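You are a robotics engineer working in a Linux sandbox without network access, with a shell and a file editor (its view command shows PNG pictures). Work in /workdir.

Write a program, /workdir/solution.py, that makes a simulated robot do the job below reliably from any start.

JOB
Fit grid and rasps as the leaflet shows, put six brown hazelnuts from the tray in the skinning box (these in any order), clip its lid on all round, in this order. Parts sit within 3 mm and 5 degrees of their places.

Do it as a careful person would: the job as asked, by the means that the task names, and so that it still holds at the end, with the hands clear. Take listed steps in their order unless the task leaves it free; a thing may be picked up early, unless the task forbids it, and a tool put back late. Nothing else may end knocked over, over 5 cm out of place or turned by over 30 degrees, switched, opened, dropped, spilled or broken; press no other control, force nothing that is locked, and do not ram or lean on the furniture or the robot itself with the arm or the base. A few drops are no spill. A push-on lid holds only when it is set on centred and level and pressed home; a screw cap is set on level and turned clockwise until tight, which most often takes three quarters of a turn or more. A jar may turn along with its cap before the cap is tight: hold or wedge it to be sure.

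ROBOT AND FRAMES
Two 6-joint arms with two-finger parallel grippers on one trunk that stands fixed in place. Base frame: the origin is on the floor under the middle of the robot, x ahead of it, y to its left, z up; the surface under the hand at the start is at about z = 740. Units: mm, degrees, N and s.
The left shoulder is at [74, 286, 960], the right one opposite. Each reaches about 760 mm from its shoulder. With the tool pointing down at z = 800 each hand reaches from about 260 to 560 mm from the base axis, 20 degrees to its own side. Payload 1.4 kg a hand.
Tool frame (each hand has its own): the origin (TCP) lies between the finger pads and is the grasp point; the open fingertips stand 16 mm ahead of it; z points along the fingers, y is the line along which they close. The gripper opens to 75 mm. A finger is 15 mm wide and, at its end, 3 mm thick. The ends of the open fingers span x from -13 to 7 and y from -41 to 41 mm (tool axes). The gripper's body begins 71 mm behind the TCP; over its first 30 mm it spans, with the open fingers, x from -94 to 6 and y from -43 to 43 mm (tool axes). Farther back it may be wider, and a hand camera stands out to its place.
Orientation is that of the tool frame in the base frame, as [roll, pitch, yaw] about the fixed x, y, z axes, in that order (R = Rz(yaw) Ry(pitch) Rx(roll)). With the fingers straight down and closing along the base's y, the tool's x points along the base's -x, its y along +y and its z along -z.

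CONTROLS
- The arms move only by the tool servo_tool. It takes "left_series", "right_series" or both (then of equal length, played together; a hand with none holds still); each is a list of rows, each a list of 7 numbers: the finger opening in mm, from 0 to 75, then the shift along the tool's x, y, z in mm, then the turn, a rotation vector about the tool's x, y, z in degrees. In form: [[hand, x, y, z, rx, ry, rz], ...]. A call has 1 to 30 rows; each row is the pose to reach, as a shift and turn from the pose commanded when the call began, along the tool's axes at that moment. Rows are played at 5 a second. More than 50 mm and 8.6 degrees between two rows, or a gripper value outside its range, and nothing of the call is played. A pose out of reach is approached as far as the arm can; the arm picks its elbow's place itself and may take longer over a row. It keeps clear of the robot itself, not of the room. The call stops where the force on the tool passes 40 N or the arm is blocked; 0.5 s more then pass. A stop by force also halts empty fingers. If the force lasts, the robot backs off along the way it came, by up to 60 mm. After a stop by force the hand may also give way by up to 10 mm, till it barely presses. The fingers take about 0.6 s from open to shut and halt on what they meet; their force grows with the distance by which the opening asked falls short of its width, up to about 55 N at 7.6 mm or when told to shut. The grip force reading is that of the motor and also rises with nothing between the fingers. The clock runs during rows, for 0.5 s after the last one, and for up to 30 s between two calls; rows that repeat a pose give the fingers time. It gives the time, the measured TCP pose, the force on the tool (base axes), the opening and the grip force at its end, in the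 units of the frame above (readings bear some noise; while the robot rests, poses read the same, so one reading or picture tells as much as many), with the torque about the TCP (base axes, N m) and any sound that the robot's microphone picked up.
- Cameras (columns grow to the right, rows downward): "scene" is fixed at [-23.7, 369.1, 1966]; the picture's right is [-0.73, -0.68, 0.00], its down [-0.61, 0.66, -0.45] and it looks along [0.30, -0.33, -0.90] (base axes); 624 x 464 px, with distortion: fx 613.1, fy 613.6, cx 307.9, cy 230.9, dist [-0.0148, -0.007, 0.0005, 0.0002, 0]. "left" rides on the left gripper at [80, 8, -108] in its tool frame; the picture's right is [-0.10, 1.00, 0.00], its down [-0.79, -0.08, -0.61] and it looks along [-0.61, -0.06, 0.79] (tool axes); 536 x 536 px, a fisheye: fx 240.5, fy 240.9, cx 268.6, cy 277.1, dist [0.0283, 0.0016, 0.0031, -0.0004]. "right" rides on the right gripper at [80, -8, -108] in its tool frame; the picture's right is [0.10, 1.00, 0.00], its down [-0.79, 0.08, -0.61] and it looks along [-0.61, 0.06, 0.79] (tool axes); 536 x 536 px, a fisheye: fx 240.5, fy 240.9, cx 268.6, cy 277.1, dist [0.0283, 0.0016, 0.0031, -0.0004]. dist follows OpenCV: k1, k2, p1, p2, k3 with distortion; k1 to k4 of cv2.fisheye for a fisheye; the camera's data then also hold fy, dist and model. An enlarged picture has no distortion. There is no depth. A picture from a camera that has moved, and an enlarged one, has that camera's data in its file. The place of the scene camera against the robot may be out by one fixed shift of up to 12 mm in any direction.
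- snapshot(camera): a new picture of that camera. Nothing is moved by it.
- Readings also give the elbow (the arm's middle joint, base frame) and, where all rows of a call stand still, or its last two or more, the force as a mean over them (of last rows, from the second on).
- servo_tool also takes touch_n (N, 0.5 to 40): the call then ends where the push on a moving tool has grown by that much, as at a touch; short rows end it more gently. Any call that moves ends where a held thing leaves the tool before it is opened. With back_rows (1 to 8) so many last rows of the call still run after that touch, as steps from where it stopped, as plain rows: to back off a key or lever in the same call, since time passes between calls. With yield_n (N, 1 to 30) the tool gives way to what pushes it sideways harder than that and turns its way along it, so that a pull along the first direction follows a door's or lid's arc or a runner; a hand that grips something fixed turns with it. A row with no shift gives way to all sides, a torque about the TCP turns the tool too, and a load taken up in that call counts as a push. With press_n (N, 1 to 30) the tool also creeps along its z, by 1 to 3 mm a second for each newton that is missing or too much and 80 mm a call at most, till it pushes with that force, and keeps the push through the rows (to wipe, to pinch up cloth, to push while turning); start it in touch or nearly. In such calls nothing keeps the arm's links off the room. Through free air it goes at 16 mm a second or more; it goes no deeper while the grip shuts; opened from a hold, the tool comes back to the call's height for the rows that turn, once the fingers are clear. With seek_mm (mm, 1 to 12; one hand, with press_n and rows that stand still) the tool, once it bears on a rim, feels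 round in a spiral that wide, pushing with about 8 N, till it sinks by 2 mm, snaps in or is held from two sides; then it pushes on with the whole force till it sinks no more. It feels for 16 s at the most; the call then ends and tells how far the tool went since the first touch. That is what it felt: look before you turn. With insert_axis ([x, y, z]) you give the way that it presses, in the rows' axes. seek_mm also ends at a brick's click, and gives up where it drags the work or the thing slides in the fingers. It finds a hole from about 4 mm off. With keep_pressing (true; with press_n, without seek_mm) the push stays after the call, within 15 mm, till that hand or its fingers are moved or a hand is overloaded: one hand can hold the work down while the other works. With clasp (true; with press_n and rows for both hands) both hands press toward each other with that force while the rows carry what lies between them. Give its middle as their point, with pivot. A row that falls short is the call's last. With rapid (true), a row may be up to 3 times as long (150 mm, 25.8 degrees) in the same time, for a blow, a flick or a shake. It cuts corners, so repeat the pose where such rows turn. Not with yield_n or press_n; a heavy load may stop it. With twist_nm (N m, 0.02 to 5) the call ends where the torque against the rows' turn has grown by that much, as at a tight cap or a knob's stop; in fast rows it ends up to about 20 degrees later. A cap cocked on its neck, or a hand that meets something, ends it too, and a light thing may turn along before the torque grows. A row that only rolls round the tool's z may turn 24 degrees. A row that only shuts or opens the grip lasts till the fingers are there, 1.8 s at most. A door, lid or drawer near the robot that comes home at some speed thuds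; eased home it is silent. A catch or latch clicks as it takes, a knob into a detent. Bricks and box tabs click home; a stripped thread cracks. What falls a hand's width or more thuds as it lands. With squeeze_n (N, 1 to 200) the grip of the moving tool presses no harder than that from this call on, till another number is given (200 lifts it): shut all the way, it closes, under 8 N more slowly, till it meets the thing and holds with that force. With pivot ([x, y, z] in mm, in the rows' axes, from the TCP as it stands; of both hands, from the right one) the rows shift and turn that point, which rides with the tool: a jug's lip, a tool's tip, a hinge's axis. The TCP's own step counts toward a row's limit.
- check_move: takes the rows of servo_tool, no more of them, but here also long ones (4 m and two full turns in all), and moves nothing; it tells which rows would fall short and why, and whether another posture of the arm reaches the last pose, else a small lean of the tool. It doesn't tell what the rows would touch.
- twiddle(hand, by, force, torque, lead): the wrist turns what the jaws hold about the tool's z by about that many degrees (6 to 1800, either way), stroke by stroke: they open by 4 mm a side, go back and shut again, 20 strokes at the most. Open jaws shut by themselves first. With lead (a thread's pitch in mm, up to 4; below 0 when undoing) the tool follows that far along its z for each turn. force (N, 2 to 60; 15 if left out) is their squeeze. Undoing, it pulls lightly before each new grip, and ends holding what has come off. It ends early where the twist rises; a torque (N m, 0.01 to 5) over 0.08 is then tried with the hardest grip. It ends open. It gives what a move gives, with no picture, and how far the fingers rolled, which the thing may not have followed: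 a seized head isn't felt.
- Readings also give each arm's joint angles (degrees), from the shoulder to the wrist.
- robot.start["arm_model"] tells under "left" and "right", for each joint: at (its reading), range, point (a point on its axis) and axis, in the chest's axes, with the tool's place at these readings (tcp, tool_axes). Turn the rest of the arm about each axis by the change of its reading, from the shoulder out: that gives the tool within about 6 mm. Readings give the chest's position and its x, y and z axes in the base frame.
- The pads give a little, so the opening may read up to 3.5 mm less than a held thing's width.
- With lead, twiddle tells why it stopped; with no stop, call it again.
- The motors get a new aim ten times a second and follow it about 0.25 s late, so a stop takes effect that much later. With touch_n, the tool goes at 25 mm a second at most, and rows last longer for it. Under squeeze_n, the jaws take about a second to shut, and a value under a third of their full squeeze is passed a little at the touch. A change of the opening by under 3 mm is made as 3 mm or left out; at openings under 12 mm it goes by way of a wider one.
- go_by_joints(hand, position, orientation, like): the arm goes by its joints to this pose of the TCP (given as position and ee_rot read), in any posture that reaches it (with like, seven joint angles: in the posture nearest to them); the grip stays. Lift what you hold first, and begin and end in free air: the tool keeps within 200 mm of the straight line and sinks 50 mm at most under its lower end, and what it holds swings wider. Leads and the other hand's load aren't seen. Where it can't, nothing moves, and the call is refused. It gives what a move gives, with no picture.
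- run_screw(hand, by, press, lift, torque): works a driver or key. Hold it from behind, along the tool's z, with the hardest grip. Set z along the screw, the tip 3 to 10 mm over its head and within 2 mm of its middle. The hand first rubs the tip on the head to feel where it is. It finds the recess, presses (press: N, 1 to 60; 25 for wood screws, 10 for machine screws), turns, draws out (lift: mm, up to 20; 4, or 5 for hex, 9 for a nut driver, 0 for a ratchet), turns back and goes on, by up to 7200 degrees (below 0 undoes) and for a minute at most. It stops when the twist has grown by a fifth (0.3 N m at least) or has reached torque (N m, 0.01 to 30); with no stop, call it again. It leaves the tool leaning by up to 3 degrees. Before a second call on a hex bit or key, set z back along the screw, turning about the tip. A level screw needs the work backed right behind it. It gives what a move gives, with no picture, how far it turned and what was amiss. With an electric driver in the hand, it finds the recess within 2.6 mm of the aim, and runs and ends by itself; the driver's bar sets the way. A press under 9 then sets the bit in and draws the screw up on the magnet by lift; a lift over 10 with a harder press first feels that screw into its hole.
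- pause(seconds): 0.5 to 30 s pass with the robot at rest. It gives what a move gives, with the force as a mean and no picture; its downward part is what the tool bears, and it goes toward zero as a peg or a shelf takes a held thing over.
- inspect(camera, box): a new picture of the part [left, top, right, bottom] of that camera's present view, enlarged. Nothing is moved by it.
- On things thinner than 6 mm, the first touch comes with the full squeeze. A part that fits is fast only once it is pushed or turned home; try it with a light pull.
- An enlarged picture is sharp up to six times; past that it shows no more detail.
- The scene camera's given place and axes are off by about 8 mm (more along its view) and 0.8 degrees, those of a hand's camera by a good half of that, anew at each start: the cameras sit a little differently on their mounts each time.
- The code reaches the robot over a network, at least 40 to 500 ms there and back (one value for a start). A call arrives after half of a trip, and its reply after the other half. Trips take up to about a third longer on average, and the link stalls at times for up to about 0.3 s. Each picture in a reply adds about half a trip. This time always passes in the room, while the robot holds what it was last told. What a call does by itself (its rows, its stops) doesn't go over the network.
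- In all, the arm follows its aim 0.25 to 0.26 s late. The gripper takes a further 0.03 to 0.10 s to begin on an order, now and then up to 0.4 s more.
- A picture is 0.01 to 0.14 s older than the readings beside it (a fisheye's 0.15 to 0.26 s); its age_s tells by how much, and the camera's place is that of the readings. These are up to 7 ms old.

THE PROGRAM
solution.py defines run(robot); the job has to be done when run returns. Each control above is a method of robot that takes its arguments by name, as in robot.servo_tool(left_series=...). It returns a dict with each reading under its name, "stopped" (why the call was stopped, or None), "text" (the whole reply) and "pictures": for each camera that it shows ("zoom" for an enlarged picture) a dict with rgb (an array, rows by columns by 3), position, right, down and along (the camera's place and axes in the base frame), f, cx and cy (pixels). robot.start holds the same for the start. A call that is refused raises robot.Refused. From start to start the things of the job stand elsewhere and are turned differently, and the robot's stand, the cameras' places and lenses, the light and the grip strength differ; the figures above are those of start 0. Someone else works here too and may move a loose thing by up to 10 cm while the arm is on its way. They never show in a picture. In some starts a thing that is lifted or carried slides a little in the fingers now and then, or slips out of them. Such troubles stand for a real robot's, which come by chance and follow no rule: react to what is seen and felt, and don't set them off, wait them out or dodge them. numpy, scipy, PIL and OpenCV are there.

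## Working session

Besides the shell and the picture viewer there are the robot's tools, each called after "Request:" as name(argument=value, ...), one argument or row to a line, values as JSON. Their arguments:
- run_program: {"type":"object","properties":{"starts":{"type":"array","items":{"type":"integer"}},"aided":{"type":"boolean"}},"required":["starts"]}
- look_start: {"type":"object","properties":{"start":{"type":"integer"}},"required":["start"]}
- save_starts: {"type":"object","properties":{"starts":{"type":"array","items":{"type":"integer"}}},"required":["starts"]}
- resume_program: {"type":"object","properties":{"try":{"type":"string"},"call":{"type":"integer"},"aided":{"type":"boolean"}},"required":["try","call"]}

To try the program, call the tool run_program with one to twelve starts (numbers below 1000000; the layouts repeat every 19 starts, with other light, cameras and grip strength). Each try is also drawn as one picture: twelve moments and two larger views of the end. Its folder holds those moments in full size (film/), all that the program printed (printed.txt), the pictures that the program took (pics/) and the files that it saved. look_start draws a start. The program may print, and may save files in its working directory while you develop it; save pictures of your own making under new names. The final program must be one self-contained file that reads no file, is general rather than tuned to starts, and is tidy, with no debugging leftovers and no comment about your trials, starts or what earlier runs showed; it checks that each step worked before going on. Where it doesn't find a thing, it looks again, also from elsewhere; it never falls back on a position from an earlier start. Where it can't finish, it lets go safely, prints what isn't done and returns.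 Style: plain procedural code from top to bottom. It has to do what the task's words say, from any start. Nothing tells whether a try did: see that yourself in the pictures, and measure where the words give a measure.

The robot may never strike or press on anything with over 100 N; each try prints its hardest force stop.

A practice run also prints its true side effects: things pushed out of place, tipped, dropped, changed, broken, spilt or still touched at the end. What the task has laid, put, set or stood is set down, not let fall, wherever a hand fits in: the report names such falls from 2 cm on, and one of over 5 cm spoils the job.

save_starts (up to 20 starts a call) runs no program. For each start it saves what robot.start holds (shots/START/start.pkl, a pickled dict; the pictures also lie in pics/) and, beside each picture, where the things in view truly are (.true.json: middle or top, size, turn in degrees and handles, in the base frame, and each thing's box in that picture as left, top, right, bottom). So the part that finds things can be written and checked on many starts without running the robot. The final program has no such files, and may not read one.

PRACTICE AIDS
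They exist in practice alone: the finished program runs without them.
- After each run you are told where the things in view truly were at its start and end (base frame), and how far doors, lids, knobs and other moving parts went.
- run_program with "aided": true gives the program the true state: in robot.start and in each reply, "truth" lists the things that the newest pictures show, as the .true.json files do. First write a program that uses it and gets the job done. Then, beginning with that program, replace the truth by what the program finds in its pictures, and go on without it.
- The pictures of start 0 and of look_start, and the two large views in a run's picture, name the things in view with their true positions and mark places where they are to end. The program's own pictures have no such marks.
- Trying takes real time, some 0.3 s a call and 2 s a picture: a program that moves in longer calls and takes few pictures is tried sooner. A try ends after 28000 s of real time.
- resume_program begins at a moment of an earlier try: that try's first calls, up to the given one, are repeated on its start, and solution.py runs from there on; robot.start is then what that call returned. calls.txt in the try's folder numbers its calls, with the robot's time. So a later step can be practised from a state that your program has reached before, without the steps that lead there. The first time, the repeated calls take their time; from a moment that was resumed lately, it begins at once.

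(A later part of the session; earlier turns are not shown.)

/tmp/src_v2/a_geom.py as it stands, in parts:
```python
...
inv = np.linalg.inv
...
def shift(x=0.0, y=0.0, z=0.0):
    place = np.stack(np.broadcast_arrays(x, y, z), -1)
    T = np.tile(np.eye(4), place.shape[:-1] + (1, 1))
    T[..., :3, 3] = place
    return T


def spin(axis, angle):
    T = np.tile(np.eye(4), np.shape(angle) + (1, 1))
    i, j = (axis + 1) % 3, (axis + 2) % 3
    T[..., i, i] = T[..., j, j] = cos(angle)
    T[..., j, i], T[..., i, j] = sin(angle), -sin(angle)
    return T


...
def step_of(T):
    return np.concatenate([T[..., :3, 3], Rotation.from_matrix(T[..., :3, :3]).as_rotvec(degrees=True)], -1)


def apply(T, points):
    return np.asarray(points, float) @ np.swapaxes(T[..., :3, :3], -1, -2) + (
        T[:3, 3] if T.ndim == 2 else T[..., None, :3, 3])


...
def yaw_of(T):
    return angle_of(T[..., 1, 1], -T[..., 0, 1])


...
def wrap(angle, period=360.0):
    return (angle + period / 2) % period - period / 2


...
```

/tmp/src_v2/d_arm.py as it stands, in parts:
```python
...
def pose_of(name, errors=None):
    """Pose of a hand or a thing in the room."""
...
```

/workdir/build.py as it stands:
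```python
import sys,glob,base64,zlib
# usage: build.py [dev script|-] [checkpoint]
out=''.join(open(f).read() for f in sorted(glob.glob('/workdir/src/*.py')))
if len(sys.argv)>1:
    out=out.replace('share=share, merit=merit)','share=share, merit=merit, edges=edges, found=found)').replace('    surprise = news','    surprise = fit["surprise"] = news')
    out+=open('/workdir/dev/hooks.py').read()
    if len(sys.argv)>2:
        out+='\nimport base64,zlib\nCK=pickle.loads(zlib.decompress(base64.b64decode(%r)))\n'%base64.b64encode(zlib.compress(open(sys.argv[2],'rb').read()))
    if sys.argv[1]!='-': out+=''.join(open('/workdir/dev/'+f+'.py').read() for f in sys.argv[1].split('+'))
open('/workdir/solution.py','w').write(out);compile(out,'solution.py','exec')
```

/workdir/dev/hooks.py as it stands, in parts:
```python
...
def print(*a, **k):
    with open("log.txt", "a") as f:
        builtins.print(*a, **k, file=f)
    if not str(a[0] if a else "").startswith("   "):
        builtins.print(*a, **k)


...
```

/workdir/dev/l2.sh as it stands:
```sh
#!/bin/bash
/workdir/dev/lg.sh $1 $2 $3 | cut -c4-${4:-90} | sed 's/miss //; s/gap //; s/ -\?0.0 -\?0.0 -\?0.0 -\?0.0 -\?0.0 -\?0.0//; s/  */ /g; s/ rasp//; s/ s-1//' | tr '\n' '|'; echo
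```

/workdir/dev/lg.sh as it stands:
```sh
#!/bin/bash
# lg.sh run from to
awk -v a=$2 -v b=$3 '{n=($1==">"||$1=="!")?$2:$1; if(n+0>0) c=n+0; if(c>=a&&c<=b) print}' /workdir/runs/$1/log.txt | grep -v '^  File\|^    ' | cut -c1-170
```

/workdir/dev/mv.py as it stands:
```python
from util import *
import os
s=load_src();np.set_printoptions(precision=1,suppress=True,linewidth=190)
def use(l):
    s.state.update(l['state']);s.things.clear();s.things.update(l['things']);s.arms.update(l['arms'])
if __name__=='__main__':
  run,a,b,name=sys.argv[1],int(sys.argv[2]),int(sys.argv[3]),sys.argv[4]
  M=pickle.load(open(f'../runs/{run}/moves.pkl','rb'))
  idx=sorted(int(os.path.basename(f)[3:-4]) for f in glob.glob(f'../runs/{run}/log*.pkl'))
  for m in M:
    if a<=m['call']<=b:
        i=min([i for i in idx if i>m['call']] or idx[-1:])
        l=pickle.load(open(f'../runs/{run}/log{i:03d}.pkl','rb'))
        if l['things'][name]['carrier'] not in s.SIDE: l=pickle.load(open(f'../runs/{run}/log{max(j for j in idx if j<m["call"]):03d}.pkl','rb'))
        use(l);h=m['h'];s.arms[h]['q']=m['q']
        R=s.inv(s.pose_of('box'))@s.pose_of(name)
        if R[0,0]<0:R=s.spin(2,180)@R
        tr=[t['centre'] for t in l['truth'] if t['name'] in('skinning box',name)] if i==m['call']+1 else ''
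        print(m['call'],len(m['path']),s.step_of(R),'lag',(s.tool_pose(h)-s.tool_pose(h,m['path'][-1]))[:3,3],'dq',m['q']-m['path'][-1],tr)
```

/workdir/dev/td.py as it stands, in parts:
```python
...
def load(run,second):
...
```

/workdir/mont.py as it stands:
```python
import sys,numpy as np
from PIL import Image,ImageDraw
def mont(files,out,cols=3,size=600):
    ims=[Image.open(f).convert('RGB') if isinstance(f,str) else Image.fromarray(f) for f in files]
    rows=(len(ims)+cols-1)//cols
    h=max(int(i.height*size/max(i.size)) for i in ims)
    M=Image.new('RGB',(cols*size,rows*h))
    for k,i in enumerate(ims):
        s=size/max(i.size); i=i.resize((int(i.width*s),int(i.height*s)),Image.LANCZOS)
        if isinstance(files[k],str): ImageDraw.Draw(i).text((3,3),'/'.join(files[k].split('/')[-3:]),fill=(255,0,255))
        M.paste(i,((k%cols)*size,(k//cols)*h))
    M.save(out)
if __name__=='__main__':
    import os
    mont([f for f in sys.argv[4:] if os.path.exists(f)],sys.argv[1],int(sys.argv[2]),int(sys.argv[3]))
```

View /workdir/v/a.png

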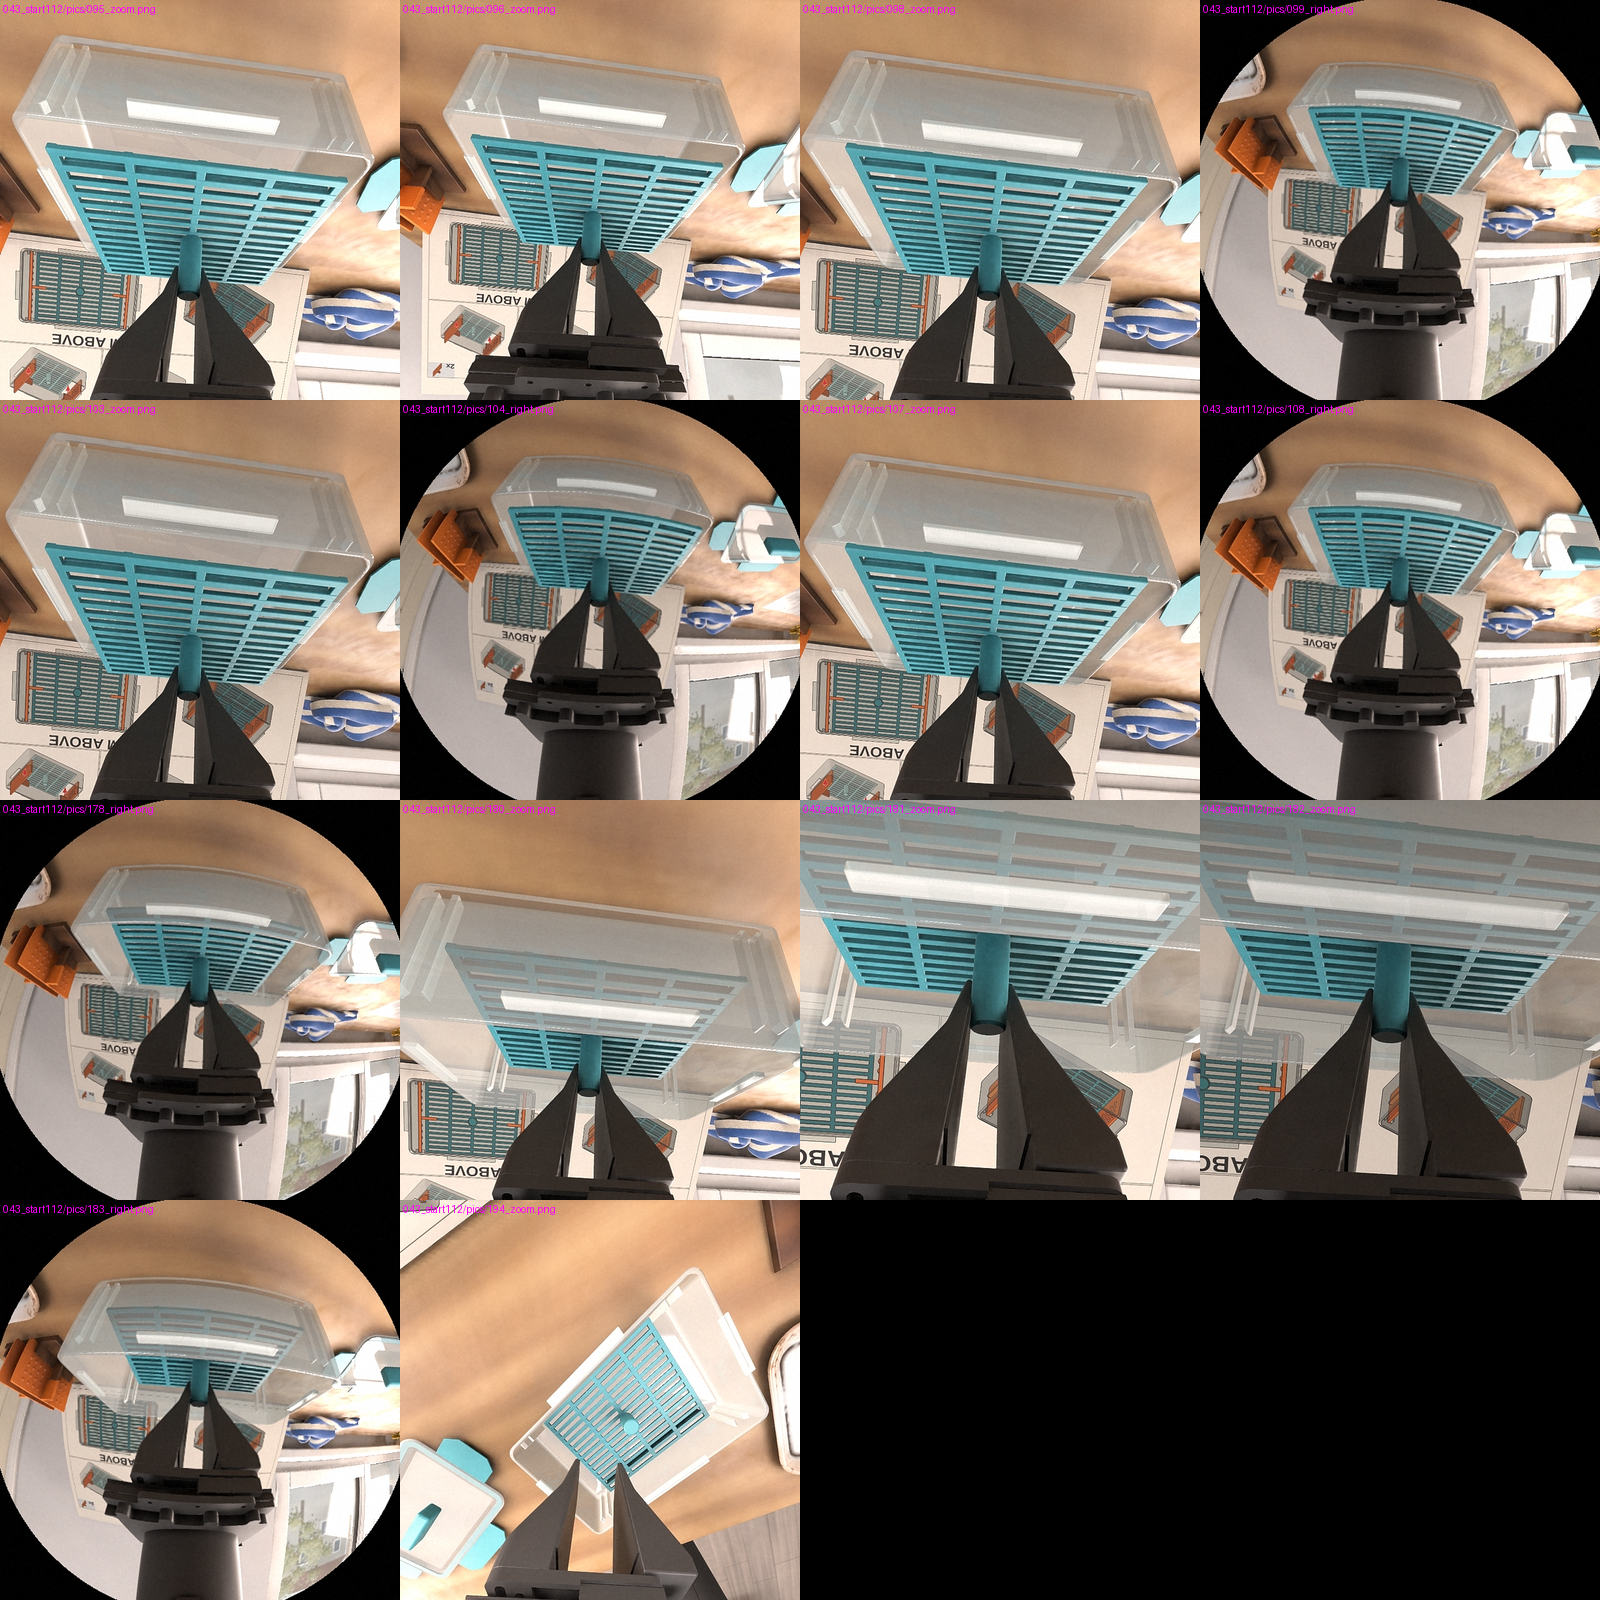

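```bash
cd /workdir; sed -n 60,200p dev/hooks.py | cut -c1-220; cat dev/u.py | cut -c1-220; cat dev/st.sh
```

```text
def dump_state():
    return dict(calls=DEV["calls"], state={k: v for k, v in state.items() if k not in ("robot", "views")}, things={k: {a: b for a, b in v.items() if a != "model"} for k, v in things.items()},
                arms={h: {k: v for k, v in a.items() if k != "lens"} for h, a in arms.items()})


_take_picture, _refine, _measure, _begin = take_picture, refine, measure, begin


def begin(robot):
    _begin(Spy(robot))


def take_picture(hand, *a, **k):
    flush_picture()
    p = _take_picture(hand, *a, **k)
    DEV.update(pic=p, n=DEV["calls"])
    pickle.dump(dict(dump_state(), pic={k: v for k, v in p.items() if k not in ("float",)}, truth=DEV.get("last")), open(f"log{DEV['n']:03d}.pkl", "wb"))
    return p


def refine(*a, **k):
    f = _refine(*a, **k)
    DEV.setdefault("tries", []).append(f)
    return f


def measure(picture, name, *a, **k):
    DEV["tries"] = []
    before = inv(camera_pose(picture["hand"])) @ pose_of(name)
    ok = _measure(picture, name, *a, **k)
    f = max(DEV["tries"], key=lambda f: (("surprise" in f), f["share"]))
    DEV["fits"].append(f)
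    d = step_of(inv(before) @ inv(camera_pose(picture["hand"])) @ pose_of(name))
    print(" " * (sys._getframe(1).f_code.co_name == "remeasure") + f"   {DEV['n']} {picture['hand'][0]} {name}: {'ok' if ok else 'NO'} {f['share']:.2f}/{f.get('merit',0):.0f} s{f.get('surprise', -1):.0f}", *d.round(1))
    return ok


def scene_picture(tag, around=None, radius=170):
    p = state["robot"].start["pictures"]["scene"]
    c = apply(inv(picture_pose(p)), pose_of("box")[:3, 3] + 50 * UP if around is None else around)
    u, w = project(p, c), p["f"] * radius / c[2]
    u = np.clip(u, w, np.array(p["rgb"].shape[1::-1]) - w)
    r = state["robot"].inspect(camera="scene", box=[int(v) for v in (*(u - w), *(u + w))])
    cv2.imwrite(f"s{DEV['calls']:03d}_{tag}.jpg", r["pictures"]["zoom"]["rgb"][:, :, ::-1])
    return r


def tell(*names):
    for t in DEV.get("last") or []:
        if any(n in t["name"] for n in names) and "inside" not in t["name"]:
            print("   truth", t["name"], *[t[k] for k in ("centre", "yaw", "tilt", "now") if k in t])


def checkpoint(tag):
    print("==", tag, DEV["calls"])
    pickle.dump(dump_state(), open(f"ck_{DEV['calls']:03d}.pkl", "wb"))


def restore(robot, data):
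    DEV["calls"] = data.get("calls", 88)
    begin(robot)
    state.update(data["state"])
    things.update(data["things"])
    for h in SIDE:
        arms[h].update(data["arms"][h])


_play = play
MOVES = []


def play(h, path, *a, **k):
    before = (arms[h]["aim"].copy(), arms[h]["q"].copy())
    r = _play(h, path, *a, **k)
    MOVES.append(dict(h=h, call=DEV["calls"], before=before, path=np.array(path), q=arms[h]["q"], F=arms[h]["force"], M=DEV["reply"][h + "_wrist_torque"], ok=r, gap=arms[h]["gap"]))
    pickle.dump(MOVES, open("moves.pkl", "wb"))
    return r


def brief(*names):
    print("   T", *[f'{t["name"].replace("skinning ", "").replace("box ", "")} {[int(c) for c in t["centre"]] if "now" not in t else ""} {t.get("yaw", "")} {t.get("now", t.get("tilt"))};' for t in DEV.get("last") or [] i


_follow = follow


def follow(h, poses):
    m = _follow(h, poses)
    print("   >", DEV["calls"], h[0], "miss", *m.round(1), "gap", arms[h]["gap"], *[step_of(inv(pose_of("box")) @ pose_of(n))[:3] for n in held_by(h)])
    return m


def _wrap(name):
    f = globals()[name]

    def g(*a, **k):
        import traceback
        print("   >>", DEV["calls"], name, *[x for x in a if isinstance(x, str)])
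        try:
            return f(*a, **k)
        except Exception as e:
            print("   !!", DEV["calls"], repr(e), [x.name for x in traceback.extract_tb(e.__traceback__) if x.name != "g"])
            raise
        finally:
            if name == "survey":
                print("   found", *[f"{n} {step_of(pose_of(n)).round()};" for n in things], step_of(state.get("leaflet", np.eye(4))).round())
            if name not in ("slide_box", "put_down", "stray_nuts", "hand_over"):
                pickle.dump(dump_state(), open(f"ck_{DEV['calls']:03d}.pkl", "wb"))
    globals()[name] = g


for _n in "survey calibrate fit_part fill_box fit_lid clip_lid put_box_back slide_box put_down stray_nuts hand_over".split():
    _wrap(_n)
_run, _begin2, _find_camera = run, begin, find_camera


def run(robot):
    import traceback
    global begin, find_camera
    if "CK" in globals():
        restore(robot, CK)
        if "lid" in things and "clips" in things["lid"]:
            things["lid"]["model"] = lid_model(things["lid"]["clips"])
        begin = lambda robot: None
        find_camera = lambda h: True
    try:
        _run(robot)
    except Exception:
        print(traceback.format_exc()[-700:])
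    if "box" in things:
        scene_picture("end")
    flush_picture()
#!/bin/bash
for r in "$@"; do echo -n "$r: "; grep '>>\|!!' /workdir/runs/$r/log.txt | sed "s/RuntimeError//; s/'require'//; s/   >> //; s/ rasp//; s/[][',\"]//g; s/fit_part/fit/; s/slide_box/sl/; s/fill_box/nut/" | tr '\n' '|'; echo; done
```

```bash
cd /workdir; cat > dev/stop.py <<'E'


def fill_box():
    raise ValueError("stop")
E
python3 build.py u+stop; for r in runs/03[1-8]* runs/043*; do echo -n "$(basename $r): "; awk '$1<260{printf "%s", substr($4,2,1)}' $r/calls.txt | grep -o "\(e\?enn\)\{7,\}" | awk '{printf "%d ", gsub(/nn/,"")}'; echo -n "; "; done
```

```text
031_start41: ; 031_start54: ; 031_start57: ; 031_start68: ; 031_start70: 7 ; 031_start79: 7 ; 031_start98: ; 032_start100: ; 032_start101: 7 ; 032_start102: ; 032_start103: ; 032_start104: 7 ; 032_start105: ; 032_start106: 7 ; 033_start0: 7 ; 033_start1: 7 8 ; 033_start12: ; 033_start13: ; 033_start16: ; 033_start2: 7 ; 033_start4: ; 034_start1: ; 034_start14: ; 034_start15: ; 034_start17: ; 034_start5: ; 034_start7: ; 034_start9: ; 035_start1: ; 036_start1: ; 037_start9: ; 038_start10: 7 ; 038_start11: 7 ; 038_start18: 16 14 ; 038_start20: ; 038_start5: ; 038_start6: ; 038_start8: ; 043_start107: ; 043_start108: ; 043_start109: ; 043_start110: ; 043_start111: ; 043_start112: 24 ; 043_start113: ; 
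```

Request:
run_program(
  starts=[112,109],
  aided=true,
)

```text
start 112: the program ran to its end; ended at 348 s after 218 calls; force stops 0; side effects: none; picture: runs/044_start112/film.png
truly, at the start (base frame, mm): skinning box middle [525.0, -15.0, 775.0], turned -86.0 degrees; grid middle [376.0, -75.0, 764.0], turned -177.0 degrees; rasp plate middle [583.0, -194.0, 776.0], turned -85.0 degrees; rasp plate middle [584.0, -236.0, 776.0], turned 100.0 degrees; brown hazelnut middle [430.0, -224.0, 749.0], turned -62.0 degrees; brown hazelnut middle [457.0, -284.0, 749.0], turned 152.0 degrees; brown hazelnut middle [400.0, -283.0, 749.0], turned 17.0 degrees; brown hazelnut middle [430.0, -264.0, 749.0], turned 128.0 degrees; brown hazelnut middle [399.0, -201.0, 749.0], turned 125.0 degrees; brown hazelnut middle [461.0, -247.0, 749.0], turned -99.0 degrees; skinning box lid middle [485.0, 242.0, 757.0], turned 113.0 degrees; burnt hazelnut middle [394.0, -243.0, 749.0], turned 180.0 degrees; tray middle [427.0, -245.0, 748.0], turned -89.0 degrees; burnt hazelnut middle [458.0, -204.0, 749.0], turned -115.0 degrees; skinning box back clip middle [417.0, 213.0, 746.0], turned to 0.0 degrees (shut 0.0, open 90.0); skinning box left clip middle [525.0, 147.0, 746.0], turned to 0.0 degrees (shut 0.0, open 90.0)
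truly, at the end (base frame, mm): skinning box middle [430.0, -16.0, 775.0], turned -85.0 degrees; grid middle [429.0, -16.0, 768.0], turned 95.0 degrees; rasp plate middle [435.0, -76.0, 772.0], turned -85.0 degrees; rasp plate middle [424.0, 44.0, 772.0], turned 95.0 degrees; brown hazelnut middle [430.0, -224.0, 749.0], turned -62.0 degrees; skinning box inside top [430.0, -16.0, 755.0], turned -85.0 degrees; brown hazelnut middle [457.0, -284.0, 749.0], turned 152.0 degrees; brown hazelnut middle [400.0, -283.0, 749.0], turned 17.0 degrees; brown hazelnut middle [430.0, -264.0, 749.0], turned 128.0 degrees; brown hazelnut middle [399.0, -201.0, 749.0], turned 125.0 degrees; brown hazelnut middle [461.0, -247.0, 749.0], turned -99.0 degrees; skinning box lid middle [485.0, 242.0, 757.0], turned 113.0 degrees; skinning box left clip middle [525.0, 147.0, 746.0], turned to 0.0 degrees (shut 0.0, open 90.0); skinning box back clip middle [417.0, 213.0, 746.0], turned to 0.0 degrees (shut 0.0, open 90.0); burnt hazelnut middle [458.0, -204.0, 749.0], turned -115.0 degrees; burnt hazelnut middle [394.0, -243.0, 749.0], turned 180.0 degrees
truly, parts that move: skinning box back clip turns from 0 (shut) to 90 (open) degrees: 0 at the start, 0 to 0 on the way, 0 at the end; skinning box left clip turns from 0 (shut) to 90 (open) degrees: 0 at the start, 0 to 0 on the way, 0 at the end; skinning box right clip turns from 0 (shut) to 90 (open) degrees: 0 at the start, 0 to 0 on the way, 0 at the end; skinning box front clip turns from 0 (shut) to 90 (open) degrees: 0 at the start, 0 to 0 on the way, 0 at the end
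Traceback (most recent call last):
  File "solution.py", line 2293, in run
    _run(robot)
    ~~~~^^^^^^^
  File "solution.py", line 2093, in run
    step(*arguments)
    ~~~~^^^^^^^^^^^^
  File "solution.py", line 2302, in fill_box
    raise ValueError("stop")
ValueError: stop

start 109: the program ran to its end; ended at 368 s after 189 calls; force stops 0; side effects: none; picture: runs/044_start109/film.png
truly, at the start (base frame, mm): skinning box middle [487.0, 126.0, 775.0], turned -98.0 degrees; grid middle [326.0, 177.0, 764.0], turned -165.0 degrees; rasp plate middle [536.0, -44.0, 776.0], turned -89.0 degrees; rasp plate middle [526.0, -172.0, 768.0], turned 74.0 degrees; brown hazelnut middle [380.0, -125.0, 749.0], turned 151.0 degrees; skinning box inside top [487.0, 126.0, 755.0], turned -98.0 degrees; brown hazelnut middle [354.0, -64.0, 749.0], turned -63.0 degrees; brown hazelnut middle [323.0, -123.0, 749.0], turned 16.0 degrees; brown hazelnut middle [323.0, -41.0, 749.0], turned 124.0 degrees; brown hazelnut middle [384.0, -87.0, 749.0], turned -100.0 degrees; brown hazelnut middle [353.0, -104.0, 749.0], turned 127.0 degrees; skinning box lid middle [456.0, 370.0, 757.0], turned 158.0 degrees; burnt hazelnut middle [318.0, -82.0, 749.0], turned 179.0 degrees; tray middle [350.0, -85.0, 748.0], turned -90.0 degrees; burnt hazelnut middle [382.0, -45.0, 749.0], turned -116.0 degrees; skinning box back clip middle [429.0, 302.0, 746.0], turned to 0.0 degrees (shut 0.0, open 90.0)
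truly, at the end (base frame, mm): skinning box middle [340.0, 128.0, 775.0], turned -97.0 degrees; grid middle [339.0, 127.0, 768.0], turned 83.0 degrees; rasp plate middle [332.0, 69.0, 772.0], turned -97.0 degrees; rasp plate middle [347.0, 187.0, 772.0], turned 83.0 degrees; brown hazelnut middle [380.0, -125.0, 749.0], turned 151.0 degrees; skinning box inside top [340.0, 128.0, 755.0], turned -97.0 degrees; brown hazelnut middle [354.0, -64.0, 749.0], turned -63.0 degrees; brown hazelnut middle [323.0, -123.0, 749.0], turned 16.0 degrees; brown hazelnut middle [323.0, -41.0, 749.0], turned 124.0 degrees; brown hazelnut middle [353.0, -104.0, 749.0], turned 127.0 degrees; skinning box lid middle [456.0, 370.0, 757.0], turned 158.0 degrees; burnt hazelnut middle [382.0, -45.0, 749.0], turned -116.0 degrees; burnt hazelnut middle [318.0, -82.0, 749.0], turned 179.0 degrees; tray middle [350.0, -85.0, 748.0], turned -90.0 degrees; skinning box back clip middle [429.0, 302.0, 746.0], turned to 0.0 degrees (shut 0.0, open 90.0); plate rack middle [536.0, -76.0, 759.0], turned -89.0 degrees
truly, parts that move: skinning box back clip turns from 0 (shut) to 90 (open) degrees: 0 at the start, 0 to 0 on the way, 0 at the end; skinning box right clip turns from 0 (shut) to 90 (open) degrees: 0 at the start, 0 to 0 on the way, 0 at the end; skinning box left clip turns from 0 (shut) to 90 (open) degrees: 0 at the start, 0 to 0 on the way, 0 at the end; skinning box front clip turns from 0 (shut) to 90 (open) degrees: 0 at the start, 0 to 0 on the way, 0 at the end
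Traceback (most recent call last):
  File "solution.py", line 2293, in run
    _run(robot)
    ~~~~^^^^^^^
  File "solution.py", line 2093, in run
    step(*arguments)
    ~~~~^^^^^^^^^^^^
  File "solution.py", line 2302, in fill_box
    raise ValueError("stop")
ValueError: stop
```

```bash
cd /workdir/dev; ./st.sh 044_start112 044_start109; ./l2.sh 044_start112 56 112 70
```

```text
044_start112: 6 survey|20 calibrate|42 survey|64 fit grid|64 sl|131 fit first|131 sl|182 fit second|182 sl|
044_start109: 6 survey|20 calibrate|41 survey|67 fit grid|67 sl|101 fit first|101 sl|154 fit second|154 sl|
found lid [486. 252. 740. -0. 0. -66.]; grid [ 383. -69. 740. |>> 64 fit_part grid|>> 64 slide_box|66 r grid: ok 0.80/186 s13 -0.0 -5.2 0.1 0.1 0.2 0.3|> 67 r 0.1 0.6 -1.7 33.8|68 r grid: ok 0.77/156 s2 -0.6 -0.6 0.1 0.1 0.1 0.1|> 69 r -0.1 -0.4 -0.1 33.8|> 71 r -0.1 -0.2 -0.3 11.5 [-47.1 154.2 19.7]|72 r grid: ok 0.89/204 s1 -0.6 -0.4 -0.3 0.3 -0.0 0.1|72 r grid: ok 0.86/181 s0 -0.6 -0.3 -0.3 0.2 -0.0 0.0|72 r grid: ok 0.87/181 s0 -0.6 -0.4 -0.3 0.2 -0.0 0.1|72 r grid: ok 0.87/177 s0 -0.6 -0.4 -0.3 0.2 -0.0 0.0|74 r grid: ok 0.88/242 s1 0.1 0.1 0.0 0.1 -0.1 -0.1|74 r grid: ok 0.88/246 s0 0.1 0.1 0.0 0.1 -0.2 -0.1|74 r grid: ok 0.88/246 s0 0.1 0.1 0.0 0.1 -0.2 -0.1|74 r grid: ok 0.89/251 s0 0.1 0.1 0.0 0.2 -0.2 -0.1|75 r box: ok 0.91/107 s1 -0.5 0.4 -0.1 -0.1 -0.0 0.3|> 76 r -1.0 -0.2 -0.3 11.5 [-0.2 1.3 77.7]|77 r grid: ok 0.88/255 s0 0.0 -0.0 -0.0 0.0 -0.1 0.0|77 r grid: ok 0.88/251 s0 0.1 -0.1 -0.0 0.0 -0.1 0.0|77 r grid: ok 0.88/246 s0 0.0 -0.0 -0.0 0.0 -0.1 0.0|77 r grid: ok 0.88/246 s0 0.0 -0.0 -0.0 0.0 -0.1 0.0|78 r box: ok 0.92/153 s0 -0.2 0.1 -0.1 0.0 -0.0 0.1|> 79 r 0.1 0.9 -1.8 11.5 [ 0.8 -0.1 65.2]|80 r grid: ok 0.88/238 s0|80 r grid: ok 0.87/238 s0 0.0 -0.0 -0.1 0.1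 -0.0 0.0|80 r grid: ok 0.87/238 s0|80 r grid: ok 0.87/240 s0 0.0 0.0 -0.0 0.0 -0.1 0.0|81 r box: ok 0.92/163 s1 0.1 -0.3 -0.2 -0.0 -0.1 -0.1|> 82 r 0.6 0.0 5.6 11.5 [ 0.2 -0.9 62.6]|> 83 r 0.6 -0.2 -0.9 11.5 [-0.3 -0.4 77.1]|84 r grid: ok 0.87/228 s1 -0.0 0.3 -0.0 0.4 0.1 0.0|84 r grid: ok 0.88/230 s0 -0.0 0.4 -0.0 0.5 0.1 -0.0|84 r grid: ok 0.88/232 s0 -0.0 0.4 -0.0 0.5 0.1 -0.0|84 r grid: ok 0.87/230 s0 -0.0 0.4 -0.0 0.5 0.1 -0.0|85 r box: ok 0.97/180 s2 -1.2 -0.8 -0.1 -0.1 0.0 -0.1|> 86 r -0.6 -0.6 -1.7 11.5 [-0.7 1. 65.2]|87 r grid: ok 0.89/242 s0 0.0 0.1 -0.0 0.1 0.0 -0.0|87 r grid: ok 0.89/238 s0 0.0 0.1 -0.0 0.1 0.0 -0.0|87 r grid: ok 0.89/240 s0 0.0 0.1 -0.0 0.1 0.0 -0.0|87 r grid: ok 0.89/238 s0 0.0 0.1 -0.0 0.1 0.0 -0.1|88 r box: ok 0.95/174 s1 -0.6 -0.5 -0.1 -0.0 0.0 -0.0|> 89 r -1.1 -0.0 5.4 11.5 [ 0. 1.2 62.4]|> 90 r -2.1 -1.0 -2.1 11.5 [ 0. 3.4 75.9]|91 r grid: ok 0.89/253 s0 0.0 0.1 -0.0 0.2 -0.0 -0.0|91 r grid: ok 0.90/255 s0 0.0 0.1 -0.1 0.3 0.0 -0.1|91 r grid: ok 0.89/249 s0 0.0 0.1 -0.1 0.3 0.0 -0.1|91 r grid: ok 0.88/251 s0 0.0 0.2 -0.0 0.2 -0.0 -0.0|92 r box: ok 0.94/167 s1 1.1 0.4 0.3 -0.0 -0.1 0.1|> 93 r 1.0 0.4 1.4 11.5 [ 1.5 -0.3 79.4]|> 94 r -1.4 -1.1 0.6 11.5 [ 0.1 2.5 67.6]|95 r grid: ok 0.88/232 s0|95 r grid: ok 0.89/226 s0|95 r grid: ok 0.88/228 s0|95 r grid: ok 0.88/228 s0|96 r box: ok 0.95/161 s0 -0.1 0.1 -0.2 0.0 0.0 0.0|> 97 r -1.0 -0.6 5.7 11.5 [ 0.5 1.8 62.7]|> 98 r -1.0 1.4 -1.1 11.5 [ 0.5 0.1 76.9]|99 r grid: ok 0.88/224 s0 0.0 0.1 0.0 0.0 -0.0 0.0|99 r grid: ok 0.89/230 s0 0.0 0.1 0.0 0.1 -0.0 0.0|99 r grid: ok 0.89/233 s0 0.0 0.0 -0.0 0.1 0.1 -0.1|99 r grid: ok 0.89/226 s0 0.0 0.1 0.0 0.1 -0.0 0.0|100 r box: ok 0.93/169 s3 -1.4 -0.9 0.0 -0.1 0.0 -0.3|> 101 r 1.2 -0.6 -0.6 11.5 [-1.7 -2.2 77.4]|> 102 r 0.2 -0.1 0.5 11.5 [-1.3 -1.2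 67.5]|103 r grid: ok 0.90/271 s0|103 r grid: ok 0.90/268 s0|103 r grid: ok 0.90/273 s0|103 r grid: ok 0.90/275 s0 0.0 -0.1 -0.1 0.1 0.1 -0.0|104 r box: ok 0.95/171 s2 1.2 0.6 -0.2 0.1 -0.1 0.2|> 105 r -0.6 -0.3 5.2 11.5 [-1.2 -0.2 62.2]|> 106 r -1.1 -1.4 -2.4 11.5 [-0.5 0.5 75.6]|107 r grid: ok 0.89/255 s0 -0.0 0.1 -0.0 0.2 -0.0 0.0|107 r grid: ok 0.90/262 s0 0.0 0.1 -0.0 0.2 -0.0 0.1|107 r grid: ok 0.90/264 s0 0.0 0.1 -0.0 0.2 -0.0 0.1|107 r grid: ok 0.90/262 s0 0.0 0.1 -0.1 0.3 0.0 0.0|108 r box: ok 0.95/172 s1 0.5 0.2 0.2 -0.0 -0.1 0.1|> 109 r -0.7 -1.5 -2.5 11.5 [-0.5 0.3 75.5]|> 110 r 0.1 0.5 1.0 11.5 [ 1.6 -1.4 68. ]|111 r grid: ok 0.90/268 s0|111 r grid: ok 0.91/278 s0 0.0 -0.0 -0.0 0.1 -0.0 0.0|111 r grid: ok 0.92/285 s0 0.0 -0.0 -0.0 0.1 -0.0 0.0|111 r grid: ok 0.91/282 s0 0.0 -0.0 -0.0 0.1 -0.0 0.0|112 r box: ok 0.95/178 s1 0.4 0.0 -0.3 0.0 -0.0 0.0|
```

```bash
cd /workdir; cat src/f_move.py | sed -n '/^def play/,/^def lookout/p' | head -150
```

```text
def play(hand, path, openings=None, **options):
    """Plays rows of joint angles and rests at the last. Tells whether they were played to their end."""
    arm = arms[hand]
    openings = np.broadcast_to(arm["opening"] if openings is None else openings, len(path))
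    rows = np.c_[openings, path][[*range(len(path)), -1]]
    for part in np.array_split(rows, 1 + len(rows) // 22):
        steps = step_of(inv(links(arm["aim"])[-1]) @ links(part[:, 1:])[-1])
        reply = state["robot"].servo_tool(**{hand + "_series": np.c_[part[:, 0], steps].tolist()}, **options)
        take_readings(reply)
        state["sounds"] += "".join(line for line in reply["text"].splitlines() if line.startswith("heard"))
        forget_play(hand, 0.85 * np.exp(-abs(part[-1, 1:] - arm["aim"]).max() / 20))
        arm.update(aim=part[-1, 1:], opening=part[-1, 0])
        if reply["stopped"] or "out of reach" in reply["text"]:
            arm.update(aim=arm["q"], stopped=True)
            return False
    return True


def straight(start, end, pace):
    """Poses along a straight line, at most pace millimetres apart."""
    step = step_of(inv(start) @ end)
    rows = 1 + int(max(norm(step[:3]) / pace, norm(step[3:]) / min(7.5, pace / 2)))
    return start @ step_pose(np.linspace(0, step, rows + 1)[1:])


def follow(hand, poses):
    """Goes through poses from where the tool really stands, leading each joint by its friction. Gives the miss."""
    arm, path = arms[hand], joints_for(hand, poses)
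    require(joint_room(path).min() > -3, "a pose is out of the arm's reach")
    aims = path + arm["trim"] + FRICTION * np.clip((path[-1] - arm["q"]) / 0.15, -1, 1)
    require(play(hand, np.vstack([joint_path([arm["aim"], aims[0]]), aims[1:], aims[-1:]])), "the arm was stopped")
    miss = (tool_pose(hand) - poses[-1])[:3, 3]
    if norm(miss) < (7 if miss[2] < 0 else 3.5):
        arm["trim"] = np.clip(0.9 * arm["trim"] + 0.35 * (path[-1] - arm["q"]), -0.7, 0.7)
    return miss


def slide(hand, T, pace=10.0):
    return follow(hand, straight(tool_pose(hand), T, pace))


def settle(hand, T, tolerance=1.5):
    for _ in range(3):
        if norm(slide(hand, T)) < tolerance:
            return


def press_down(hand, T, force):
    return play(hand, np.linspace(arms[hand]["aim"], pushing(hand, T, -force * UP), 6)[1:])


def set_fingers(hand, opening, **options):
    play(hand, [arms[hand]["aim"]] * 2, opening, **options)


def joint_path(corners):
    """Rows along straight lines in joint space, each within the limits of a row."""
    path = []
    for start, end in zip(corners, corners[1:]):
        tool = links(np.linspace(start, end, 31))[-1]
        steps = step_of(inv(tool[:-1]) @ tool[1:]) * 30
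        rows = 1 + int(max(norm(steps[:, :3], axis=1).max() / 28, norm(steps[:, 3:], axis=1).max() / 7.5))
        path += list(np.linspace(start, end, rows + 1)[1:])


def find_command(hand):
    """After a stop the command is known only roughly: it is where the free arm comes to rest from either side."""
    arm, rests = arms[hand], []
    if arm["stopped"] or norm((links(arm["aim"])[-1] - links(arm["q"])[-1])[:3, 3]) > 9:
        for side in (0.7, -0.7):
            play(hand, arm["aim"] + side * np.outer((1, 1, 0, 0), (1, 1, -1, 1, 1, 1)))
            rests.append(arm["q"])
        arm.update(aim=np.mean(rests, 0), trim=0.0, stopped=False)


def travel(hand, T):
    """Takes a hand, with what it holds, to a pose by the lowest way that keeps clear of everything."""
    find_command(hand)
    start, end, load = arms[hand]["aim"], joints_for(hand, T), held_by(hand)
    require(joint_room(end) > -3, "a pose is out of the arm's reach")
    blocks, gap = obstacles(*load) + arm_blocks(OTHER[hand]), max(arms[hand]["gap"], arms[hand]["opening"])
    ends = clearance(hand, [start, end], gap, blocks, load)
    random = np.random.default_rng(0)
    for margin, size in itertools.product((18, 9, 3), np.linspace(0, 1, 60)):
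        detours = size * (random.uniform(0, 1, (2, 1)) * (0, -70, 25, 20, 0, 0) + random.normal(0, 10, (2, 6)))
        corners = np.clip(np.linspace(start, end, 9)[[1, 7]] + detours, LOWEST - 3, HIGHEST + 3)
        path = joint_path([start, *corners, end] if size else [start, end])
        fine = np.vstack([(np.vstack([start, path[:-1]]) + path) / 2, path])
        away = norm(links(fine)[-1][:, None, :3, 3] - links([start, end])[-1][:, :3, 3], axis=2)
        needed = np.minimum(ends + away / 2, np.maximum(ends, 0) + away / 8).min(1) - 3
        if np.all(clearance(hand, fine, gap, blocks, load) > np.minimum(margin, needed)):
            require(play(hand, path), "the arm was stopped on its way")
            return
    raise RuntimeError("no free way was found for the arm")


LOOKOUTS = ((330, 200, 990, 0), (430, 90, 985, 22), (460, 330, 995, 14))


def lookout(hand, k):
```

```bash
cd /workdir/dev; grep '^   > ' ../runs/044_start112/log.txt | awk '$2>=110 && $2<=128' | cut -c5-80 | tr '\n' '|'; echo; cat > x9.py <<'E'
from mv import *
run=sys.argv[1]
for f in sorted(glob.glob(f'../runs/{run}/log*.pkl')):
    n=int(os.path.basename(f)[3:-4])
    if not int(sys.argv[2])<=n<=int(sys.argv[3]): continue
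    l=pickle.load(open(f,'rb')); use(l)
    t={t['name']:t for t in l['truth']}
    if 'grid' not in t or 'skinning box' not in t: continue
    b,g=t['skinning box'],t['grid']
    yb=b['yaw']+180*(abs(s.wrap(b['yaw']-s.yaw_of(s.pose_of('box')),360))>90)
    B=s.shift(*b['centre'])@s.spin(2,yb)@s.shift(z=-35)
    R=s.inv(s.pose_of('box'))@s.pose_of('grid')
    if R[0,0]<0:R=R@s.spin(2,180)
    print(n,'true',s.apply(s.inv(B),np.array(g['centre'],float)),s.wrap(g['yaw']-yb,180),g.get('tilt'),'est',s.apply(R,np.array([0,0,24.])),s.step_of(R)[3:])
E
python3 x9.py 044_start112 74 128 | awk 'NR%2==0'
```

```text
 110 r miss 0.1 0.5 1.0 gap 11.5 [ 1.6 -1.4 68. ]| 113 r miss 1.4 1.1 1.5 gap 11.5 [ 2.1 -2.8 58.6]| 116 r miss 1.2 0.5 0.7 gap 11.5 [ 1.4 -2.6 45.7]| 119 r miss 1.0 -0.0 2.8 gap 11.5 [ 1.2 -2.4 27.8]| 123 r miss 2.1 0.1 -1.7 gap 11.5 [ 0.9 -3.1 23.3]| 124 r miss 1.2 0.2 2.9 gap 11.5 [ 1.3 -2.4  6.9]| 126 r miss 1.3 -0.3 0.3 gap 11.5 [ 0.9 -4.2  3.9]| 128 r miss -0.2 0.0 -1.5 gap 23.6|
75 true [ -0.7   4.1 115. ] 0.0 0 est [ -1.5   0.5 115.2] [ 0.2 -0.3  0.1]
78 true [  0.3   5.  102. ] 0.0 0 est [ -0.2   1.1 101.7] [ 0.4 -0.   0.2]
81 true [ 1.3  3.9 90. ] 0.0 0 est [ 0.8 -0.2 89.2] [ 0.1  0.1 -0.3]
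85 true [  1.3   3.9 101. ] 0.0 1 est [ -0.3  -0.3 101.1] [0.6 0.2 0.1]
88 true [ 0.3  5.  89. ] 0.0 0 est [-0.6  0.8 89.2] [ 0.5  0.1 -0.1]
92 true [ -0.6   6.1 100. ] 0.0 0 est [ 0.1  3.3 99.9] [0.5 0.2 0. ]
96 true [ 0.4  6.  92. ] 0.0 0 est [ 0.1  2.5 91.6] [ 0.1 -0.1 -0. ]
100 true [  2.3   4.8 101. ] 0.0 0 est [  0.5   0.  100.9] [ 0.3 -0.  -0. ]
104 true [-2.9  2.2 92. ] 0.0 0 est [-1.2 -1.2 91.5] [-0.1  0.2 -0. ]
108 true [-0.7  4.1 99. ] 0.0 0 est [-0.4  0.4 99.6] [0.5 0.3 0.3]
112 true [ 1.1  1.9 92. ] 0.0 1 est [ 1.6 -1.2 92. ] [-0.3 -0.1  0.1]
115 true [ 2.1  0.9 82. ] 0.0 1 est [ 2.  -2.6 82.6] [-0.4 -0.2  0. ]
118 true [ 1.1  0.9 70. ] 0.0 1 est [ 1.4 -2.5 69.6] [-0.2 -0.  -0.2]
121 true [ 1.1  1.9 52. ] 0.0 1 est [ 1.1 -5.5 50.4] [ 2.1  0.9 -1.7]
```

```bash
cd /workdir; python3 mont.py v/a.png 2 800 runs/044_start112/o074.jpg runs/044_start112/o075.jpg runs/044_start112/o078.jpg runs/044_start112/o081.jpg; cd dev; for r in 044_start109 038_start10 038_start11 038_start20 038_start6 034_start17 034_start14 034_start15 034_start7 033_start0 033_start2 033_start12 033_start13 033_start16 033_start4 031_start41 031_start54 031_start57 031_start68 031_start70 031_start98 028_start55; do a=$(grep -m1 'fit_part grid' ../runs/$r/log.txt | awk '{print $2}'); echo -n "$r "; python3 x9.py $r $a $((a+40)) | tr -d '[]' | awk '$5>84 && $5<104 && $3<8 && $3>-8 && $4<9 && $4>-9{printf "(%.1f %.1f %.1f) ", $3-$9,$4-$10,$5-$11}' | cut -c1-70; echo; done | grep .
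```

```text
044_start109 (-0.2 -1.2 -0.9) (-0.3 -1.1 -1.0) (-0.6 -1.0 -0.3) (-0.6 -0.9 -0.3) 
038_start10 (-0.1 0.1 -0.1) (-0.1 0.1 -0.2) (-0.1 0.3 -0.2) (-0.1 0.3 -0.2) 
038_start11 
038_start20 
038_start6 (0.3 0.6 -0.1) (0.3 0.6 0.0) (0.7 0.1 -0.5) (0.7 0.1 -0.5) 
034_start17 (0.2 -0.5 -0.5) (0.2 -0.5 -0.5) (0.9 0.1 0.5) (0.9 0.1 0.5) 
034_start14 (0.3 -1.1 -1.1) (0.2 -1.1 -1.1) (0.6 -0.9 -0.7) (0.6 -0.9 -1.7) 
034_start15 (1.0 0.1 -0.5) (1.1 0.0 -0.4) (0.8 0.2 0.6) (0.8 0.2 0.6) 
034_start7 (0.6 0.6 -0.4) (0.5 0.6 -0.4) (1.1 -1.1 -0.5) (1.1 -0.1 -0.5) 
033_start0 
033_start2 (0.1 0.8 0.7) (0.1 0.8 0.7) (-0.7 0.7 -0.4) (-0.7 0.7 -0.3) 
033_start12 (-1.6 -0.9 -0.1) (-1.6 -0.9 -0.1) (-0.2 -0.3 -0.6) (-0.2 -0.3 -0.6) 
033_start13 (-0.6 -0.3 -0.7) (-0.6 -0.3 -0.7) (0.3 -1.0 -1.6) (0.3 -1.0 -1.6) 
033_start16 (-0.7 -0.5 -1.7) (-0.7 -0.5 -1.7) (-1.0 -0.5 -1.3) (-1.0 -0.5 -1.3) 
033_start4 (0.7 1.5 -2.1) (0.7 1.5 -2.1) (-0.1 -0.4 -0.5) (-0.1 -0.4 -0.5) 
031_start41 (0.6 0.3 -0.1) (0.6 0.3 -0.1) (-0.6 0.0 -0.2) (-0.6 0.0 -0.2) 
031_start54 (-0.8 -0.3 -2.6) (-0.9 -0.2 -3.6) (-0.3 -1.6 -2.1) (-0.3 -1.5 -2.1) 
031_start57 (-0.6 0.3 -0.9) (-0.6 0.3 -0.8) (0.5 0.4 0.5) (0.5 0.4 0.5) 
031_start68 (0.4 -0.3 0.1) (0.4 -0.3 0.1) (-0.1 -0.4 -0.5) (-0.1 -0.4 -0.5) 
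031_start70 (0.6 0.6 0.7) (0.6 0.6 0.7) (-0.9 1.4 0.3) (-0.9 1.4 0.3) (-0.5 1.3 -1
031_start98 (-0.4 -0.4 0.8) (-0.4 -0.3 0.7) (-0.4 -0.3 -0.4) (-0.3 -0.3 -0.4) 
028_start55 (0.3 0.2 -0.1) (0.3 0.2 0.0) (-1.2 0.1 -0.3) (-1.2 0.1 -0.3) Traceback (most recent call last):
  File "/workdir/dev/x9.py", line 12, in <module>
    R=s.inv(s.pose_of('box'))@s.pose_of('grid')
                              ~~~~~~~~~^^^^^^^^
  File "/workdir/src/d_arm.py", line 115, in pose_of
    T = things[name]["T"] @ step_pose(errors[..., SLOT[name]])
        ~~~~~~^^^^^^
KeyError: 'grid'
Traceback (most recent call last):
  File "/workdir/dev/x9.py", line 12, in <module>
    R=s.inv(s.pose_of('box'))@s.pose_of('grid')
                              ~~~~~~~~~^^^^^^^^
  File "/workdir/src/d_arm.py", line 115, in pose_of
    T = things[name]["T"] @ step_pose(errors[..., SLOT[name]])
        ~~~~~~^^^^^^
KeyError: 'grid'
Traceback (most recent call last):
  File "/workdir/dev/x9.py", line 12, in <module>
    R=s.inv(s.pose_of('box'))@s.pose_of('grid')
                              ~~~~~~~~~^^^^^^^^
  File "/workdir/src/d_arm.py", line 115, in pose_of
    T = things[name]["T"] @ step_pose(errors[..., SLOT[name]])
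        ~~~~~~^^^^^^
KeyError: 'grid'
```

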